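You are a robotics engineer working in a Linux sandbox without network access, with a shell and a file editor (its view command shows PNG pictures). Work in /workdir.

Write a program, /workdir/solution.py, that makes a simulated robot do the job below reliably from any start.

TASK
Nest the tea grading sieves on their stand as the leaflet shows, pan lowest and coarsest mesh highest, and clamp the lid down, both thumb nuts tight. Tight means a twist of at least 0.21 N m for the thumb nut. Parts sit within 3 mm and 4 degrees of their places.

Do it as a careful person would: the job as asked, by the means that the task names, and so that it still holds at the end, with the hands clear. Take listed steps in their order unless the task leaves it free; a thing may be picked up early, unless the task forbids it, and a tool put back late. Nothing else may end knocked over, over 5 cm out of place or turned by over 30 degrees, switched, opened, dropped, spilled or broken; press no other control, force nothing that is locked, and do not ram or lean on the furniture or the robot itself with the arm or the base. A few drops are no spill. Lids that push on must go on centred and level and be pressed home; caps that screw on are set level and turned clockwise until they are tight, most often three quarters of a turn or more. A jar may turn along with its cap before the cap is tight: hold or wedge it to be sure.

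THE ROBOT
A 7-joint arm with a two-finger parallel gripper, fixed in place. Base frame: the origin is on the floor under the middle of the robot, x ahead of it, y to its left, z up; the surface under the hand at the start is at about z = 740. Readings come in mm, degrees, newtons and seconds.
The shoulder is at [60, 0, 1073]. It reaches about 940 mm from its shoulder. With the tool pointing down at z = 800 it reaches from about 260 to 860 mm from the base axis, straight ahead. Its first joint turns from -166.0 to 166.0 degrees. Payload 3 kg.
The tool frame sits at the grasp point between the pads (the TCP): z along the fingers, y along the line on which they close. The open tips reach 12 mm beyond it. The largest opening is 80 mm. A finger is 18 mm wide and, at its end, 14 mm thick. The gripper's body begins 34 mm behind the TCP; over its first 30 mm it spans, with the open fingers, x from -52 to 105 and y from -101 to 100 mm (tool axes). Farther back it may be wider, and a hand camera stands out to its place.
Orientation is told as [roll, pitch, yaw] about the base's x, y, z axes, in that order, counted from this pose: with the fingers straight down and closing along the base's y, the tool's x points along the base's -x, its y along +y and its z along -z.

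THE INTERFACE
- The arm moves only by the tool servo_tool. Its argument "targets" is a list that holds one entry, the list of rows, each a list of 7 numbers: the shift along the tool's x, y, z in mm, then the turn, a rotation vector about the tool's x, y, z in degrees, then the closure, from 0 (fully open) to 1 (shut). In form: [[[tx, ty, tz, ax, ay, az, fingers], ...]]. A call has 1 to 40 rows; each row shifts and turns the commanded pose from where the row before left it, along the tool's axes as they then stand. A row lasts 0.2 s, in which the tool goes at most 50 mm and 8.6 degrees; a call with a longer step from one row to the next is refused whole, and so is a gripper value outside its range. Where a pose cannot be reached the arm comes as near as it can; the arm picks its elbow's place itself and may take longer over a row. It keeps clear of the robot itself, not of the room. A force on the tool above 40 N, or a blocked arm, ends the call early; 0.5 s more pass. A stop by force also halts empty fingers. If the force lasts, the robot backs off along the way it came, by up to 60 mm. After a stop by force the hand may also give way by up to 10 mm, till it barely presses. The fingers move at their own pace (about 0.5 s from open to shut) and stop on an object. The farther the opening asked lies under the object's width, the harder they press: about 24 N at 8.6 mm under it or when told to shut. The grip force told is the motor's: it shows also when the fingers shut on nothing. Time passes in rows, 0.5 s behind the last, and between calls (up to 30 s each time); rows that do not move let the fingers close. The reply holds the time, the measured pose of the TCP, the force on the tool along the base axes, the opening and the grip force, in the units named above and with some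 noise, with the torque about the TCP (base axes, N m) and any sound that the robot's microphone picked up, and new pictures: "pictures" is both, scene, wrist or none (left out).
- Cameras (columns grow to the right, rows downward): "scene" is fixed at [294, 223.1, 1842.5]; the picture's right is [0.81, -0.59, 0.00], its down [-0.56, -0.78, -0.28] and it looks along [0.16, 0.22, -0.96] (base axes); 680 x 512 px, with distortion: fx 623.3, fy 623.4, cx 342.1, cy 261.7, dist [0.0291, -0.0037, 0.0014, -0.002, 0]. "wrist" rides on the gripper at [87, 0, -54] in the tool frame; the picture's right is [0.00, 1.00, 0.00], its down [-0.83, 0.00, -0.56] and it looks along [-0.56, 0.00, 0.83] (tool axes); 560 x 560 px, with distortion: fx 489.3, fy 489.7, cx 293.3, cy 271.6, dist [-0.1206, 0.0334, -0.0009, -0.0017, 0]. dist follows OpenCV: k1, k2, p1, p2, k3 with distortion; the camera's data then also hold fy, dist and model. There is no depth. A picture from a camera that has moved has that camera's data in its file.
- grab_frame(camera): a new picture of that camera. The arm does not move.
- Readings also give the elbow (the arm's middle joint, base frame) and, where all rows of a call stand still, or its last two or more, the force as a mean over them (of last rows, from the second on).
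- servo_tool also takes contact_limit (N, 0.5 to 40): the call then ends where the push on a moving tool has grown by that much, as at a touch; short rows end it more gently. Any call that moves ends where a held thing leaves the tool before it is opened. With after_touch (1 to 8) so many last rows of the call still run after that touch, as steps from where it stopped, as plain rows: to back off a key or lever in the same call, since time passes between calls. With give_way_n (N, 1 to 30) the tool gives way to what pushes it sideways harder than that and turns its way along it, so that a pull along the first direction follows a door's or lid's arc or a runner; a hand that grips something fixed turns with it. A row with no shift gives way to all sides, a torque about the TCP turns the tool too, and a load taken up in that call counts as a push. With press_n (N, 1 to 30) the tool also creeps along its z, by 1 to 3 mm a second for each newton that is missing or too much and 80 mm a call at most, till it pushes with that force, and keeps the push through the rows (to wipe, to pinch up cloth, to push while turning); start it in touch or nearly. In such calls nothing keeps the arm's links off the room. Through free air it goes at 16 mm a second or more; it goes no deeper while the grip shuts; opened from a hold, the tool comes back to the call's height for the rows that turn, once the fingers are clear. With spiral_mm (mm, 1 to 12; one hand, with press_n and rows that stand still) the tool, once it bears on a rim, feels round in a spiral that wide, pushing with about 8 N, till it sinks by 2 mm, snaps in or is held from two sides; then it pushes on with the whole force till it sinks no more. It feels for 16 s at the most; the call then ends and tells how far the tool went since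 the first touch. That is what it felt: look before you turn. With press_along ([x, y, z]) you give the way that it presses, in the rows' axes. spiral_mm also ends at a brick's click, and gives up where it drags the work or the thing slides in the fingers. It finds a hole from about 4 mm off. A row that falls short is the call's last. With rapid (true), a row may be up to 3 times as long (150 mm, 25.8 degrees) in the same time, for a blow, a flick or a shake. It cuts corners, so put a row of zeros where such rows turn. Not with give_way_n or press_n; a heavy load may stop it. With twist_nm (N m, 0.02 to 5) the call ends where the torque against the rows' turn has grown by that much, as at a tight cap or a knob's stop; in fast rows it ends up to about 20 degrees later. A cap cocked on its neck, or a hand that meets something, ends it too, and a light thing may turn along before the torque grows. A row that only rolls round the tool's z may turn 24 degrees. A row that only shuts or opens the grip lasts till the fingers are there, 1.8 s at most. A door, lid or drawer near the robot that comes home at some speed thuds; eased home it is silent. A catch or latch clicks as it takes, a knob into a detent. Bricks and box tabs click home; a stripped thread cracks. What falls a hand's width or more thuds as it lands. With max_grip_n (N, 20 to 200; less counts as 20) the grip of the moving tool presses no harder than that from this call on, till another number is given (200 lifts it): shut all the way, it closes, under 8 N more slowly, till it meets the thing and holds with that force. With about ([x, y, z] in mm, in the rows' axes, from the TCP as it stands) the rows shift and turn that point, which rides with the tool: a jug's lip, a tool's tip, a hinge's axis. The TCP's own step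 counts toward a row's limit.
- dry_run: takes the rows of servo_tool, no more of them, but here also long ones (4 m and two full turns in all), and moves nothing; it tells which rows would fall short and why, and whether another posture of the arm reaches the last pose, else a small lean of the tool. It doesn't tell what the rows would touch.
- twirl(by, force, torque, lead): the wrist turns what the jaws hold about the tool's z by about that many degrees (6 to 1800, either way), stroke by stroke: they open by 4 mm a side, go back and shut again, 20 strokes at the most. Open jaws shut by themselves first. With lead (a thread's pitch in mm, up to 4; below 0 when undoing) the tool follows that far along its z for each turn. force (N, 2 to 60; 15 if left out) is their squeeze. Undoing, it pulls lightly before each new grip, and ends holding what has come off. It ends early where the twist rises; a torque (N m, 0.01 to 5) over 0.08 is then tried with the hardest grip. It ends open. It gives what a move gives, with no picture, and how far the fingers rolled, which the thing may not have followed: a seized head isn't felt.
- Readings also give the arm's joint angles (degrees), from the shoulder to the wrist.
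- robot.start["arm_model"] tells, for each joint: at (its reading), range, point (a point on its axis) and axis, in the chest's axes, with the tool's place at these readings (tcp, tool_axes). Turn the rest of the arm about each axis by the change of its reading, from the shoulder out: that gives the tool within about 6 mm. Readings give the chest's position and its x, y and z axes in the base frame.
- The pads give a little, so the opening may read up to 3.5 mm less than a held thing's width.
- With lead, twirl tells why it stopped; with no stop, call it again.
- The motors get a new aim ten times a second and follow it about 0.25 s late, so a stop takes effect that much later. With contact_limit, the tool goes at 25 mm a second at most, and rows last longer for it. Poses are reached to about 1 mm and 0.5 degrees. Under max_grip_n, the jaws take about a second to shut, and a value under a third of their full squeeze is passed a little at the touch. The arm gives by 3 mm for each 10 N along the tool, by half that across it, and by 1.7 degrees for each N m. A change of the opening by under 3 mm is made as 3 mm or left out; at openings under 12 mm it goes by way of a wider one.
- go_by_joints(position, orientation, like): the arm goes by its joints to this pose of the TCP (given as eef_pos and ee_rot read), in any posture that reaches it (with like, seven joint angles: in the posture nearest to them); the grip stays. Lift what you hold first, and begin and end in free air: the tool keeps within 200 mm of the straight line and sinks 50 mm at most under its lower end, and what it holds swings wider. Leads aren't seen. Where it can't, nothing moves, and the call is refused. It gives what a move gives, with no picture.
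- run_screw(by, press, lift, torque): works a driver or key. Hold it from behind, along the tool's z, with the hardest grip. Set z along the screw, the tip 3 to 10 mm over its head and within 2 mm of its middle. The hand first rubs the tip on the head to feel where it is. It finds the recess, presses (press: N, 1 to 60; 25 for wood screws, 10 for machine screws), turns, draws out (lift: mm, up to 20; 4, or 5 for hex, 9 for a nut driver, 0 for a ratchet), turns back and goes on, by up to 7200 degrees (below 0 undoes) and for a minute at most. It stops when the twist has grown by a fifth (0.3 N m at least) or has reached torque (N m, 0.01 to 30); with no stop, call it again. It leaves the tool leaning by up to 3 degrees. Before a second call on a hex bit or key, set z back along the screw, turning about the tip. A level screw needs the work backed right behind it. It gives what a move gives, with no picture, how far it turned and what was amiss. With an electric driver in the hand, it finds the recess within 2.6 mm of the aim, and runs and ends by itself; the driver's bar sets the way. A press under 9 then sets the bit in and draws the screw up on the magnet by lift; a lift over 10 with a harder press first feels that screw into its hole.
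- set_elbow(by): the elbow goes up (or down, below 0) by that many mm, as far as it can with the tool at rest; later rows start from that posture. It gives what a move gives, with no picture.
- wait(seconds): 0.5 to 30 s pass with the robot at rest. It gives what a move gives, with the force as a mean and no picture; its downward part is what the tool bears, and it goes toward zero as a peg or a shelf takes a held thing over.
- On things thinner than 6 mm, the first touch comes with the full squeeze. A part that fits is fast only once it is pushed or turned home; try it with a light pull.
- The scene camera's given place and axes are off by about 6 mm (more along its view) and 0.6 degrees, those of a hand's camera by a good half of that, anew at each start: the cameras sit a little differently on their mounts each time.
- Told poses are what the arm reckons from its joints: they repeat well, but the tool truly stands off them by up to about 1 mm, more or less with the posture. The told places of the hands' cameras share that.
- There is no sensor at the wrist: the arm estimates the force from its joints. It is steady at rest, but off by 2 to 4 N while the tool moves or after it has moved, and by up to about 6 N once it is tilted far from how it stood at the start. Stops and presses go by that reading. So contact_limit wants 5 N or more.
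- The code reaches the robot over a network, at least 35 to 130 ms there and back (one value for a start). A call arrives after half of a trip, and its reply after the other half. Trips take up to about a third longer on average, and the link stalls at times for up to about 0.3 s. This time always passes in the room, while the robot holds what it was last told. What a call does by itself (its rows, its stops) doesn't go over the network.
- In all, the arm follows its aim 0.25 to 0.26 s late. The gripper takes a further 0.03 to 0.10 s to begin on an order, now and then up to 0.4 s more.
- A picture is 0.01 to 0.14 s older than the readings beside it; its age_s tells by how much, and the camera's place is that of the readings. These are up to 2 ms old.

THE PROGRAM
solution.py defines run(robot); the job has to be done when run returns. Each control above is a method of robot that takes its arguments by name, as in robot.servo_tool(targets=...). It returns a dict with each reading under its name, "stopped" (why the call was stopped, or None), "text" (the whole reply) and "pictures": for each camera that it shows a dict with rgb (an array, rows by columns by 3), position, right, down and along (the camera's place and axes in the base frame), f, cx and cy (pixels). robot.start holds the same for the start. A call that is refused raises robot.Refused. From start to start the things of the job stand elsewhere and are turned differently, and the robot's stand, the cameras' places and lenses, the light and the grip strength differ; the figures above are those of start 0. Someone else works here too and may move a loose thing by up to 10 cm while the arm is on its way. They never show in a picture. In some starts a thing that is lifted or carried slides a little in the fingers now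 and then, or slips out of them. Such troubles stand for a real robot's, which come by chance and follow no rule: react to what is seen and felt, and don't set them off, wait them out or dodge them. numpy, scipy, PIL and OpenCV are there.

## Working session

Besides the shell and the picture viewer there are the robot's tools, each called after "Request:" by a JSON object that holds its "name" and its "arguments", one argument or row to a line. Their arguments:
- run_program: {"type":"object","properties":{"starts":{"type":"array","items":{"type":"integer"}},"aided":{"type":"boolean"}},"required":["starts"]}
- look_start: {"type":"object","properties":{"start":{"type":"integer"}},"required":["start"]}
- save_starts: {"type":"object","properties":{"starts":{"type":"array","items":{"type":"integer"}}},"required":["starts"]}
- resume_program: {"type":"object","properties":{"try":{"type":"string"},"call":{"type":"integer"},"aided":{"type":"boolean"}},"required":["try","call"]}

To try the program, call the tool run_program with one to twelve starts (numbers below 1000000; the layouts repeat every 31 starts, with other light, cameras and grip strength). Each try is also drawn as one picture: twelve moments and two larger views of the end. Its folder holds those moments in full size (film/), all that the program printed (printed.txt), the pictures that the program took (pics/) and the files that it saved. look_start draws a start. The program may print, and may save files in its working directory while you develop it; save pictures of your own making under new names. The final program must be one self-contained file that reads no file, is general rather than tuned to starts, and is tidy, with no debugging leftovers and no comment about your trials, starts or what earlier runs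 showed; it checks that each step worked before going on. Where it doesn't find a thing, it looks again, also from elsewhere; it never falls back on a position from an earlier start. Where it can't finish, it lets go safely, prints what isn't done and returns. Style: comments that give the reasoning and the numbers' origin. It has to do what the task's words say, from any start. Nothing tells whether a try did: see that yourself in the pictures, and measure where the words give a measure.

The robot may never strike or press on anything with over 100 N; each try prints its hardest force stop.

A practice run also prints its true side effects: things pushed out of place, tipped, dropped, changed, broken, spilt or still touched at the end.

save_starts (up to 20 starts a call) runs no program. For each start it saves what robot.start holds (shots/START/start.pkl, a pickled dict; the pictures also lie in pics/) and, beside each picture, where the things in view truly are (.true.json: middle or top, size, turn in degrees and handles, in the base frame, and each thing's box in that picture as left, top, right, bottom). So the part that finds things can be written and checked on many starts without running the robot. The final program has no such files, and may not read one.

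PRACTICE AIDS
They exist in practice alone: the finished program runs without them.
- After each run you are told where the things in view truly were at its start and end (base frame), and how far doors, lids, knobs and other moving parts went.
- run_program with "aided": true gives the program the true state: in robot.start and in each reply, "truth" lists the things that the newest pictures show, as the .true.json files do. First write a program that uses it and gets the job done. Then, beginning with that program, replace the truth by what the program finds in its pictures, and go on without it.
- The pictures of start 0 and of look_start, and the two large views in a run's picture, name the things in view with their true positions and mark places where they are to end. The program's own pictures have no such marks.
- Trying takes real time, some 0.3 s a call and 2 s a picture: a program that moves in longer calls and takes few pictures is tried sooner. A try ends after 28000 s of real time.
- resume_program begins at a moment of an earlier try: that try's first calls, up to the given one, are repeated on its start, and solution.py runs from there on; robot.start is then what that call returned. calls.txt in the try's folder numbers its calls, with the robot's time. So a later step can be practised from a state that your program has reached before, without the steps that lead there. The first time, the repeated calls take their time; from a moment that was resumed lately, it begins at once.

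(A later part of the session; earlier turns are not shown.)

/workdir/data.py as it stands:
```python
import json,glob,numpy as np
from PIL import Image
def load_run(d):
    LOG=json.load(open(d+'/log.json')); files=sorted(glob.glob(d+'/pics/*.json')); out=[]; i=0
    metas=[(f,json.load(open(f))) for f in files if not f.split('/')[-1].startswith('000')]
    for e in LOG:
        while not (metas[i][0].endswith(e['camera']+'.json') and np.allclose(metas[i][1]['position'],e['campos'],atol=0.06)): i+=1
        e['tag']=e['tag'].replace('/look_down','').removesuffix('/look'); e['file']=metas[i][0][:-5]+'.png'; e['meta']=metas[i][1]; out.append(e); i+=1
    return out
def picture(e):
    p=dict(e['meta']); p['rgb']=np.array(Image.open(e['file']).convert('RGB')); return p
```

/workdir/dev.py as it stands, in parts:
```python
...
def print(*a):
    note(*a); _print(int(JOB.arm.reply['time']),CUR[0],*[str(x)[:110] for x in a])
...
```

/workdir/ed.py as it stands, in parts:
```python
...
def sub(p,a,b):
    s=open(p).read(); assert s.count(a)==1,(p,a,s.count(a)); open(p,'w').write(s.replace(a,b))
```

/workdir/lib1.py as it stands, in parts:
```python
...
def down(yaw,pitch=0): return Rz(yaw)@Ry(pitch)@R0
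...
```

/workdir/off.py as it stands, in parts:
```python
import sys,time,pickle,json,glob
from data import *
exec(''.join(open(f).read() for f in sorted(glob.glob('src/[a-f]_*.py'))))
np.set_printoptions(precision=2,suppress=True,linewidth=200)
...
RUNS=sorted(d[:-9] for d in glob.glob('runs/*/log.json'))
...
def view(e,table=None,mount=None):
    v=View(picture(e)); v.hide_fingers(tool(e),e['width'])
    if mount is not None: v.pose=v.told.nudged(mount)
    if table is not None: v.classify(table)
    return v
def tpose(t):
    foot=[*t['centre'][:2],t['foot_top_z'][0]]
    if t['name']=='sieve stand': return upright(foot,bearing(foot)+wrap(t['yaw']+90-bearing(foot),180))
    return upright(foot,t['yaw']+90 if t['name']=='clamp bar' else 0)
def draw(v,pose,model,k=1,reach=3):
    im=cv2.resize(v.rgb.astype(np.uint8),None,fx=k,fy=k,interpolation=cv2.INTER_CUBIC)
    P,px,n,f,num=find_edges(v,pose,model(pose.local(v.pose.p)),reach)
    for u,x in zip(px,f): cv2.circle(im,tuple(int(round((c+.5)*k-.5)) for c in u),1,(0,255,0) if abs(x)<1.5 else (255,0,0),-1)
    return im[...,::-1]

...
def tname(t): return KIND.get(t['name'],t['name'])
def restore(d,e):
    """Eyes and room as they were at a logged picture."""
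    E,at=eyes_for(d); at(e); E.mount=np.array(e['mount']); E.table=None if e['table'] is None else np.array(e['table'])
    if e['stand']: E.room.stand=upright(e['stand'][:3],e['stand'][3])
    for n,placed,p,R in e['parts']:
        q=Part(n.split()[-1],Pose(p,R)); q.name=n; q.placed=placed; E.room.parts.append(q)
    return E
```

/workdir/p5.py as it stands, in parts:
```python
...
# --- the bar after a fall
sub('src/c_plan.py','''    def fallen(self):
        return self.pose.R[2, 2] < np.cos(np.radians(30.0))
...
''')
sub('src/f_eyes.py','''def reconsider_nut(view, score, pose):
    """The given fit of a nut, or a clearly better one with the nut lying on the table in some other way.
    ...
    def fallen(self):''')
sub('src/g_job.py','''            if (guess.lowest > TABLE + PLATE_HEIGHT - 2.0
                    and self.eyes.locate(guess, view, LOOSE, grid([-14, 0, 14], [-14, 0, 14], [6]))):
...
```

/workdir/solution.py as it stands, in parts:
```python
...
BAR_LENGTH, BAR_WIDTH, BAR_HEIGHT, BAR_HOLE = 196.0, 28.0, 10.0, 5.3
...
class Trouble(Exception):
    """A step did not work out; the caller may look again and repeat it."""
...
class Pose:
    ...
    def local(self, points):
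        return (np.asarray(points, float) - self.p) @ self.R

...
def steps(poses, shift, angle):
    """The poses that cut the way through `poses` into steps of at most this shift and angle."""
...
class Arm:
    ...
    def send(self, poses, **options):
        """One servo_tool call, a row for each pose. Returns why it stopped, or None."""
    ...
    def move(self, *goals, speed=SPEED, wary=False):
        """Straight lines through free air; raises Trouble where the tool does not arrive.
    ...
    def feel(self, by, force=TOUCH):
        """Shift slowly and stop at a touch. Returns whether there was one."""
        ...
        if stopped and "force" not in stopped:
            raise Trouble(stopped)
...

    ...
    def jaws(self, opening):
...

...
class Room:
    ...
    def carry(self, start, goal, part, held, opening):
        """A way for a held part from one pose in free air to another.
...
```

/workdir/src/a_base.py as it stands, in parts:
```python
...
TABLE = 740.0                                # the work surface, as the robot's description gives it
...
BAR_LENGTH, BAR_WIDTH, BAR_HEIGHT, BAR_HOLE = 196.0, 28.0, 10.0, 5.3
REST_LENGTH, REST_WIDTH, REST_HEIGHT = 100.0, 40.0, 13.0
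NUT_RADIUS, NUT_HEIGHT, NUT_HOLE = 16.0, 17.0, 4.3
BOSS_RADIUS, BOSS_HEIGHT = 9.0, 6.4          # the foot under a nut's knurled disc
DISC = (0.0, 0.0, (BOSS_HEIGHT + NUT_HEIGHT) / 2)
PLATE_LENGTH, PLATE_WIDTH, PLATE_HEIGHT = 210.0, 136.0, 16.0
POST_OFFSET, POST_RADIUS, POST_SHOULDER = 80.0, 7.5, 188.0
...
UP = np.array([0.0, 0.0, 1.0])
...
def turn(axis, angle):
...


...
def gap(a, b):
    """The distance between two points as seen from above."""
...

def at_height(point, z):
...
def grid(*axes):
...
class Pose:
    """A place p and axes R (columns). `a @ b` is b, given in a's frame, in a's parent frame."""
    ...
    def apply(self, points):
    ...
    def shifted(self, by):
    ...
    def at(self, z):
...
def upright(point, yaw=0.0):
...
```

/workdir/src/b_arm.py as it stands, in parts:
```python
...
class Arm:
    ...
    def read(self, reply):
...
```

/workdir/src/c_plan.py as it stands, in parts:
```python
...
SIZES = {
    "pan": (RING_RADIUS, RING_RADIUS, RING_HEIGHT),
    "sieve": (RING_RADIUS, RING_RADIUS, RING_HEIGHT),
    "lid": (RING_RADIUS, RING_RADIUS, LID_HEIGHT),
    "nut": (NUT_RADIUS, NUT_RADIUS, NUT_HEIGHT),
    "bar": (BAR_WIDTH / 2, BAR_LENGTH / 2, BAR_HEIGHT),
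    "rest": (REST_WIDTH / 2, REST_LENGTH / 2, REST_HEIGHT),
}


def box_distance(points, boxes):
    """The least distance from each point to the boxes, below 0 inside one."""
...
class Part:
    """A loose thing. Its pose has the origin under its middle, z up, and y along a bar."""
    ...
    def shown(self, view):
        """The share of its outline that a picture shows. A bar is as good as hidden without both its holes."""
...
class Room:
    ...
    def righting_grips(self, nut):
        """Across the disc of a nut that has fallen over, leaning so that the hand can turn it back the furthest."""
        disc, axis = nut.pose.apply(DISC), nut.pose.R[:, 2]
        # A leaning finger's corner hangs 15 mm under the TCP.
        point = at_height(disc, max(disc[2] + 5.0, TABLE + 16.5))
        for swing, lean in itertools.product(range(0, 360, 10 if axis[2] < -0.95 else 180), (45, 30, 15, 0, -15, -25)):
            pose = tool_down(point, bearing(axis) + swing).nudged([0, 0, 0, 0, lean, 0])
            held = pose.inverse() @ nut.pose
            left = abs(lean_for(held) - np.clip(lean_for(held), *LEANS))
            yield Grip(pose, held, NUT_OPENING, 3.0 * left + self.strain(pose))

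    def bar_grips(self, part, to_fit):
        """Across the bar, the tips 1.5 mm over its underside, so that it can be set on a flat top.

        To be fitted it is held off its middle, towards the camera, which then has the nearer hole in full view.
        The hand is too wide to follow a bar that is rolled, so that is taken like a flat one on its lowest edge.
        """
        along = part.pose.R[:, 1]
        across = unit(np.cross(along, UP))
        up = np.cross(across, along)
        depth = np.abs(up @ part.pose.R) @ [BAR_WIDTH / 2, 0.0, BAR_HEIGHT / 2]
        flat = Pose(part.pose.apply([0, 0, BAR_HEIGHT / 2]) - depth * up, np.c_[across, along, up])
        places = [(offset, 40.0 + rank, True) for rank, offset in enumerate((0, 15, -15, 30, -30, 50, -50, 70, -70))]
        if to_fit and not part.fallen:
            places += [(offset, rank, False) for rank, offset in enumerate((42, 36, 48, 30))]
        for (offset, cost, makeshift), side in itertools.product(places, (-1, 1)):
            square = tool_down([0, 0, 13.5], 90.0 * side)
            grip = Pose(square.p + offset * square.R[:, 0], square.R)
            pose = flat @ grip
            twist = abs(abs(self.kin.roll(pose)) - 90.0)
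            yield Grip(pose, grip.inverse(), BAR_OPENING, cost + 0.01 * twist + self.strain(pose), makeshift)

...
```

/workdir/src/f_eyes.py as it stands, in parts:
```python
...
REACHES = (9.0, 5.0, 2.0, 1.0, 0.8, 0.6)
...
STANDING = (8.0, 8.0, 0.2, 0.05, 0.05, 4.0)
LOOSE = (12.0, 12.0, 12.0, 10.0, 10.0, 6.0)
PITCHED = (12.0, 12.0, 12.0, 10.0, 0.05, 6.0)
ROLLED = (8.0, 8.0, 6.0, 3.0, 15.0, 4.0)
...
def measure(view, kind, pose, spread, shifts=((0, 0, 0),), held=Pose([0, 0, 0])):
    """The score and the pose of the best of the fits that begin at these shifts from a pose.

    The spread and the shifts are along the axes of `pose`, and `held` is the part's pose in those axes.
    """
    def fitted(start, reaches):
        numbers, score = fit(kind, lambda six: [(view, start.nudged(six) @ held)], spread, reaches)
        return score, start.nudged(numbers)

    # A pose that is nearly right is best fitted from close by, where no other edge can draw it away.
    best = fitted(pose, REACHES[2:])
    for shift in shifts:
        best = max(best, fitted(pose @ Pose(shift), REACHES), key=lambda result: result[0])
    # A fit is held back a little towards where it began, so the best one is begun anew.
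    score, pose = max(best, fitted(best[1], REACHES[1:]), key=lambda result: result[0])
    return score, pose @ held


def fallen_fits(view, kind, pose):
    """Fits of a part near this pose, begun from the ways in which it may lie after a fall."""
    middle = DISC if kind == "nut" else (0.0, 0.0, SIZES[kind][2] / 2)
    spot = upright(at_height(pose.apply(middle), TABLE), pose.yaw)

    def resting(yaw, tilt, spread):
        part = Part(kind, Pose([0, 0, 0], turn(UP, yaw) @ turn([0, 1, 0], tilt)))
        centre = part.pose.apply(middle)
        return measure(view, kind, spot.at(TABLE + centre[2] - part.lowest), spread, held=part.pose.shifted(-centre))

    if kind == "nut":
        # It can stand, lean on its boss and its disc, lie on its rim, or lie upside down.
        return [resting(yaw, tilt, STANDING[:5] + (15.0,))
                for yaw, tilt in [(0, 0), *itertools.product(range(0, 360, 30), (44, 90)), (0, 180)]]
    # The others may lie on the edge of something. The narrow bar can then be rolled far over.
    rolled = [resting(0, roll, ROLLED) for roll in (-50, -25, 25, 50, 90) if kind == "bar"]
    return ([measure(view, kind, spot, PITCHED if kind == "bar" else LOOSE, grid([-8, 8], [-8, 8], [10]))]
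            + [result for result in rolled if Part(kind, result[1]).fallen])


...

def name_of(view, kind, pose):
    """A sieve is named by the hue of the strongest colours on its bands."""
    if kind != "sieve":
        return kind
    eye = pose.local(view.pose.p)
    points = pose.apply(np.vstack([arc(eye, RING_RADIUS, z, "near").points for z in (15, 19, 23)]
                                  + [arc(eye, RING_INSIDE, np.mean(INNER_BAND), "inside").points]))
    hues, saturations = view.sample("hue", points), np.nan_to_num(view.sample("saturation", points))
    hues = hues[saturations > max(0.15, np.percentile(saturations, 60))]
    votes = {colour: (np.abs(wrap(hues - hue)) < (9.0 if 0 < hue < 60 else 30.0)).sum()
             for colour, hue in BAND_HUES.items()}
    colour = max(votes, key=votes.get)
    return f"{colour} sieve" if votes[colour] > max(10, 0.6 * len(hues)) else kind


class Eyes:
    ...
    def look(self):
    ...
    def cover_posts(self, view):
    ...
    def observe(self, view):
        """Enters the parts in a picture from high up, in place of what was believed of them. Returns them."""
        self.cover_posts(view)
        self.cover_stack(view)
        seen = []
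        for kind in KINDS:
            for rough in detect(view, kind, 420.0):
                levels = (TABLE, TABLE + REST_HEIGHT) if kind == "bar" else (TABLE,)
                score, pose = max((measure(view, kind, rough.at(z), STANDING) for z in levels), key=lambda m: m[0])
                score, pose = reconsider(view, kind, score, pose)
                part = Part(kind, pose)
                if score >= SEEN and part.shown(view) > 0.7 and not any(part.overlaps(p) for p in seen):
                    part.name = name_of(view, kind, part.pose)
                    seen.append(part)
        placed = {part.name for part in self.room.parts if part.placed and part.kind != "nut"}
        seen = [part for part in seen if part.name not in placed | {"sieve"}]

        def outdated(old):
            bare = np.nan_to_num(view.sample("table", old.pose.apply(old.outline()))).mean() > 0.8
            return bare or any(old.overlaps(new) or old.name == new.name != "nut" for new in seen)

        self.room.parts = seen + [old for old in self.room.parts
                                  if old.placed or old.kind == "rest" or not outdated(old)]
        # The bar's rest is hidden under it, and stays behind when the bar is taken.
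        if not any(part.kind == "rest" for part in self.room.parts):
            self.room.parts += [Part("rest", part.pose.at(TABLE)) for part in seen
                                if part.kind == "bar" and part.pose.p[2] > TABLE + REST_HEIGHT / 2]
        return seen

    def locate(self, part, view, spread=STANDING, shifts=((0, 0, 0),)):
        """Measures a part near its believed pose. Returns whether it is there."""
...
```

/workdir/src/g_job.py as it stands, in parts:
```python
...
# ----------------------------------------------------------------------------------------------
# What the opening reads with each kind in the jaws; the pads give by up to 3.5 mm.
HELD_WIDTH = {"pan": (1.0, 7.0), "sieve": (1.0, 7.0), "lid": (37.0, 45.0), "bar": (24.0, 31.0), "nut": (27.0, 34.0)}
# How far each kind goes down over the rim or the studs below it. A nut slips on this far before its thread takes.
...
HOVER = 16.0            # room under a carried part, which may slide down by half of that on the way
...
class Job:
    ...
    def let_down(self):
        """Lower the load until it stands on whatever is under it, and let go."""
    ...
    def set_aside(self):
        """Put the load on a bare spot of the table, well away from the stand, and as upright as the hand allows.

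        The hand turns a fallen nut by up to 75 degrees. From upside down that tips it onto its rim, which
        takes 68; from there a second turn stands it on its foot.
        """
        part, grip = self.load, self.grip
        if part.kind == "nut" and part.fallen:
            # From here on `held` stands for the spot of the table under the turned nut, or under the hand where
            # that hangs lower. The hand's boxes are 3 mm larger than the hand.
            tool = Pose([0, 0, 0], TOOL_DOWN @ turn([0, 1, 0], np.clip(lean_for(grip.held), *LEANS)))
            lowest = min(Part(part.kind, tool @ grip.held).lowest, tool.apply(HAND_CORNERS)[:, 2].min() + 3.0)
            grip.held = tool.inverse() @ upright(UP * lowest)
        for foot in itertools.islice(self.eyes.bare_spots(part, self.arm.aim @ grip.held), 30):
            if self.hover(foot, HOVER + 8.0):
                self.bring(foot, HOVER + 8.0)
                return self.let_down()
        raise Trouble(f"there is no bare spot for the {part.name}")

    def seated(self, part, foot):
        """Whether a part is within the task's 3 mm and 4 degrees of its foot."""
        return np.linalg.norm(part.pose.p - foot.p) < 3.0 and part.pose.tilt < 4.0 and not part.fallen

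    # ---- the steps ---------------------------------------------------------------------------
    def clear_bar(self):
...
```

```bash
cd /workdir && python - <<'EOF'
from ed import sub
s=open('src/f_eyes.py').read()
a=s.index('def fallen_fits'); b=s.index('def name_of')
s=s[:a]+'''def best_fit(fits):
    return max(fits, key=lambda result: result[0])


def standing_fit(view, kind, point, yaw):
    """The fit of a part that stands level on the table, or the bar on its rest, in the line of sight to a point."""
    sight = point - view.pose.p
    levels = (TABLE, TABLE + REST_HEIGHT) if kind == "bar" else (TABLE,)
    middles = [view.pose.p + sight * (z + MIDDLE[kind][2] - view.pose.p[2]) / sight[2] for z in levels]
    return best_fit(measure(view, kind, upright(middle - MIDDLE[kind], yaw), STANDING) for middle in middles)


def fallen_fits(view, kind, pose):
    """Fits of a part near this pose, begun from the ways in which it may lie after a fall."""
    spot = upright(at_height(pose.apply(MIDDLE[kind]), TABLE), pose.yaw)

    def resting(yaw, tilt, spread):
        part = Part(kind, Pose([0, 0, 0], turn(UP, yaw) @ turn([0, 1, 0], tilt)))
        middle = part.pose.apply(MIDDLE[kind])
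        return measure(view, kind, spot.at(TABLE + middle[2] - part.lowest), spread, held=part.pose.shifted(-middle))

    if kind == "nut":
        # It can stand, lean on its boss and its disc, lie on its rim, or lie upside down.
        return [resting(yaw, tilt, STANDING[:5] + (15.0,))
                for yaw, tilt in [(0, 0), *itertools.product(range(0, 360, 30), (44, 90)), (0, 180)]]
    # The others may lie on the edge of something. The narrow bar can then be rolled far over.
    rolled = [resting(0, roll, ROLLED) for roll in (-50, -25, 25, 50, 90) if kind == "bar"]
    return ([measure(view, kind, spot, PITCHED if kind == "bar" else LOOSE, grid([-8, 8], [-8, 8], [10]))]
            + [result for result in rolled if Part(kind, result[1]).fallen])


def reconsider(view, kind, score, pose):
    """The given fit, or a clearly better one with the part lying otherwise.

    A nut or a bar has much the same outline however it lies, so a wrong fit of theirs still scores up to 0.7.
    """
    doubt, margin = {"nut": (0.75, 0.08), "bar": (0.75, 0.12)}.get(kind, (0.55, 0.15))
    if score >= doubt:
        return score, pose
    other, lying = best_fit(fallen_fits(view, kind, pose))
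    # The freer fit may only have found the place that the first one missed.
    score, pose = best_fit([(score, pose), standing_fit(view, kind, lying.apply(MIDDLE[kind]), lying.yaw)])
    height = Part(kind, lying).lowest - TABLE
    if other > max(score + margin, 0.55) and -6.0 < height < 45.0:
        return other, lying.shifted(UP * max(0.0, -height))
    return score, pose


'''+s[b:]
open('src/f_eyes.py','w').write(s)
sub('src/f_eyes.py','''                levels = (TABLE, TABLE + REST_HEIGHT) if kind == "bar" else (TABLE,)
                score, pose = max((measure(view, kind, rough.at(z), STANDING) for z in levels), key=lambda m: m[0])
                score, pose = reconsider(view, kind, score, pose)
''','''                # The search by colour takes the bar to be on its rest.
                middle = rough.apply(MIDDLE[kind]) + UP * REST_HEIGHT * (kind == "bar")
                score, pose = reconsider(view, kind, *standing_fit(view, kind, middle, rough.yaw))
''')
sub('src/f_eyes.py','''    best = fitted(pose, REACHES[2:])
    for shift in shifts:
        best = max(best, fitted(pose @ Pose(shift), REACHES), key=lambda result: result[0])
    # A fit is held back a little towards where it began, so the best one is begun anew.
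    score, pose = max(best, fitted(best[1], REACHES[1:]), key=lambda result: result[0])
''','''    best = best_fit([fitted(pose, REACHES[2:])] + [fitted(pose @ Pose(shift), REACHES) for shift in shifts])
    # A fit is held back a little towards where it began, so the best one is begun anew.
    score, pose = best_fit([best, fitted(best[1], REACHES[1:])])
''')
sub('src/c_plan.py','''    "rest": (REST_WIDTH / 2, REST_LENGTH / 2, REST_HEIGHT),
}
''','''    "rest": (REST_WIDTH / 2, REST_LENGTH / 2, REST_HEIGHT),
}
# The middle of each kind in its own frame; for the nut, that of its disc.
MIDDLE = {kind: UP * (size[2] + BOSS_HEIGHT * (kind == "nut")) / 2 for kind, size in SIZES.items()}
''')
sub('src/c_plan.py','nut.pose.apply(DISC)','nut.pose.apply(MIDDLE["nut"])')
sub('src/c_plan.py','part.pose.apply([0, 0, BAR_HEIGHT / 2])','part.pose.apply(MIDDLE["bar"])')
sub('src/a_base.py','''DISC = (0.0, 0.0, (BOSS_HEIGHT + NUT_HEIGHT) / 2)
''','')
EOF
grep -n DISC src/*.py; sed -i "s#glob.glob('src/\[a-f\]_\*.py')#glob.glob(os.environ.get('SRC','src')+'/[a-f]_*.py')#; s/^import sys,time/import os,sys,time/" off.py
cat > t_rec.py <<'EOF'
# regression: what observe and locate make of the logged pictures
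from off import *
from multiprocessing import Pool
def work(d):
    out=[]
    try: L=load_run(d)
    except Exception as x: return []
    for i,e in enumerate(L):
        if e['camera']!='wrist' or not e.get('truth') or 'parts' not in e or e.get('table') is None or not e.get('stand'): continue
        if not any(k in e['tag'] for k in('confirm','approach')): continue
        E=restore(d,e); v=E.look(); t0=time.time()
        if 'confirm' in e['tag']: S=E.observe(v); how='obs'
        else:
            E.cover_posts(v); c=[p for p in E.room.parts if p.name==e['part'] and not p.placed]; S=[]; how='loc'
            if c:
                p=min(c,key=lambda p:gap(p.pose.p,e['p']))
                if p.shown(v)>0.35 and E.locate(p,v): S=[p]
        for p in S:
            mid=p.pose.apply([0,0,SIZES[p.kind][2]/2]); l=[t for t in e['truth'] if tname(t)==p.name]
            t=min(l,key=lambda t:np.linalg.norm(mid-t['centre'])) if l else None
            out.append((d[5:],i,how,p.name,np.linalg.norm(mid-t['centre']) if t else -1,np.degrees(np.arccos(min(1,p.pose.R[2,2])))-(t['tilt'] if t else 0),mid[2]-t['centre'][2] if t else 0))
    return out
if __name__=='__main__':
    R=[d for d in RUNS if int(d[5:8])>=int(sys.argv[1])]
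    with Pool(2) as P: res=sum(P.map(work,R,1),[])
    for how in('obs','loc'): print(how,sum(r[2]==how for r in res),'parts; mean err %.2f'%np.mean([r[4] for r in res if r[2]==how]))
    for r in res:
        if r[4]>7 or r[4]<0 or abs(r[5])>5: print(*r[:4],'err %.1f tilt err %.0f dz %.1f'%r[4:])
EOF
python build.py; SRC=src_038 python t_rec.py 25 | head -40; echo; time python t_rec.py 25 | head -40
```

```text
1788 lines
obs 710 parts; mean err 1.66
loc 277 parts; mean err 1.04
025_start101 17 obs nut err 248.3 tilt err 44 dz 4.6
025_start93 47 obs bar err 22.4 tilt err 0 dz 13.0
031_start126 51 obs bar err 36.2 tilt err 9 dz 17.1
039_start222 1 obs bar err 6.4 tilt err -32 dz 6.0

obs 713 parts; mean err 1.33
loc 277 parts; mean err 1.03
025_start72 17 obs bar err 15.7 tilt err 0 dz 13.0
025_start72 41 obs bar err 39.4 tilt err 0 dz 0.0
025_start93 47 obs bar err 24.6 tilt err 2 dz 15.7
031_start126 27 obs bar err 13.6 tilt err 0 dz 13.0
real	1m14.989s
user	2m24.937s
sys	0m1.064s
```

```bash
cd /workdir && cat > t_rec2.py <<'EOF'
from off import *
ims=[]
for d,i in (('025_start72',17),('025_start72',41),('025_start93',47),('031_start126',27)):
    d='runs/'+d; e=load_run(d)[i]; E=restore(d,e); v=E.look(); S=[p for p in E.observe(v) if p.kind=='bar']; t=[t for t in e['truth'] if t['name']=='clamp bar'][0]
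    print(e['part'],S[0].pose.p,t['centre'],round(measure(v,'bar',S[0].pose,STANDING)[0],2),round(measure(v,'bar',tpose(t),STANDING)[0],2))
    ims.append(draw(v,S[0].pose,bar_edges))
cv2.imwrite('v/bar3.png',cv2.resize(np.vstack([np.hstack(ims[:2]),np.hstack(ims[2:])]),None,fx=.9,fy=.9,interpolation=cv2.INTER_AREA))
EOF
python t_rec2.py
```

```text
blue sieve [403.57 156.1  752.99] [410.0, 150.0, 745.0] 0.79 0.93
red sieve [389.76 183.78 740.  ] [410.0, 150.0, 745.0] 0.44 0.93
lid [322.18 375.26 755.68] [335.0, 361.0, 745.0] 0.81 0.67
green sieve [ 261.28 -339.87  752.99] [261.0, -344.0, 745.0] 0.67 0.89
```

View /workdir/v/bar3.png

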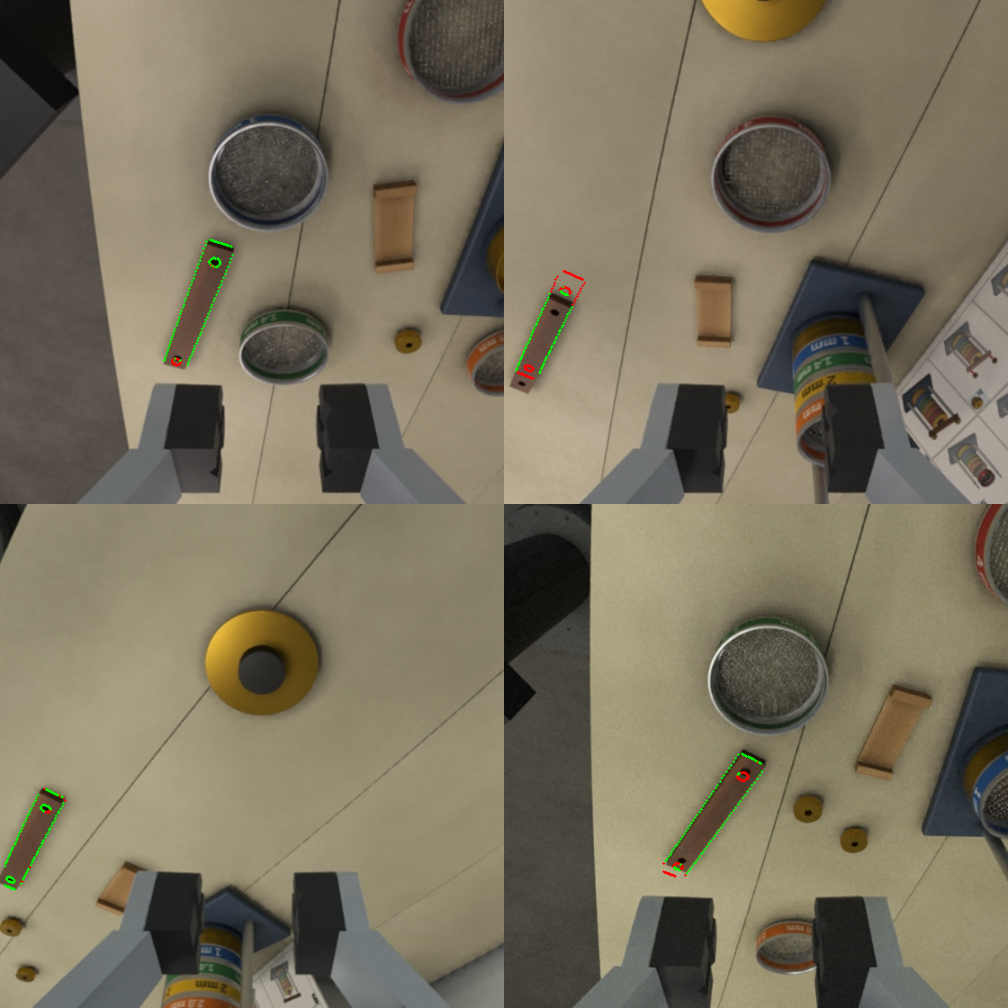

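```bash
cd /workdir && python - <<'EOF'
from ed import sub
sub('src/f_eyes.py','''    return best_fit(measure(view, kind, upright(middle - MIDDLE[kind], yaw), STANDING) for middle in middles)
''','''    shifts = grid([0], [0, -18, 18, -36, 36] if kind == "bar" else [0], [0])    # a bar's ends are easily missed
    return best_fit(measure(view, kind, upright(middle - MIDDLE[kind], yaw), STANDING, shifts) for middle in middles)
''')
sub('src/g_job.py','"bar": (24.0, 31.0)','"bar": (7.0, 31.0)')
sub('src/g_job.py','''# What the opening reads with each kind in the jaws; the pads give by up to 3.5 mm.
''','''# What the opening reads with each kind in the jaws; the pads give by up to 3.5 mm, and the bar may be on its edge.
''')
sub('src/g_job.py','''                self.bring(foot, HOVER + 8.0)
                return self.let_down()
''','''                self.bring(foot, HOVER + 8.0)
                on_edge = part.kind == "bar" and self.arm.width < 22.0
                self.let_down()
                if on_edge:
                    # It stays so from 70 degrees of roll on. A finger tips it over by its upper 8 mm.
                    self.arm.move(self.arm.aim.at(TABLE + BAR_WIDTH + 4.0))
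                    self.arm.feel(self.arm.aim.R[:, 1] * 36.0)
                return
''')
EOF
cat > drop.py <<'EOF'
import random
RNG=random.Random(); DROPPED={}
_bring=Job.bring
def bring(s,foot,height,roll=None):
    arm,room,part,grip=s.arm,s.room,s.load,s.grip
    to_stand=gap(foot.p,room.stand.p)<110; key=(part.name,len(s.nuts))
    if to_stand and key not in DROPPED:
        DROPPED[key]=1
        if RNG.random()<CHANCE[part.kind]:
            hover=s.hover(foot,height,roll)
            if hover is not None:
                way=steps(room.carry(arm.aim,hover.pose,part,grip.held,arm.width),22.0,8.0); k=RNG.randrange(1,len(way)+1)
                arm.move(*way[:k]); at=room.stand.local((arm.pose@grip.held).p)
                arm.closure=1-(arm.width+10)/80; arm.send((way[k:]+[way[-1]]*3)[:3]); arm.jaws(0.0)
                raise Trouble(f'TEST DROP {k}/{len(way)} at {at.round()}')
    return _bring(s,foot,height,roll)
Job.bring=bring
CHANCE={'pan':.3,'sieve':.2,'lid':.4,'bar':.7,'nut':.4}
_run=run
def run(robot):
    RNG.seed(int(abs(robot.start['pictures']['scene']['position'][0])*1000)); _run(robot)
EOF
python build.py && awk 'length>120' solution.py; python t_rec.py 25 | head; python build.py dev.py drop.py
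```

```text
1795 lines
obs 713 parts; mean err 1.24
loc 277 parts; mean err 1.03
025_start93 47 obs bar err 24.6 tilt err 2 dz 15.7
1876 lines
```

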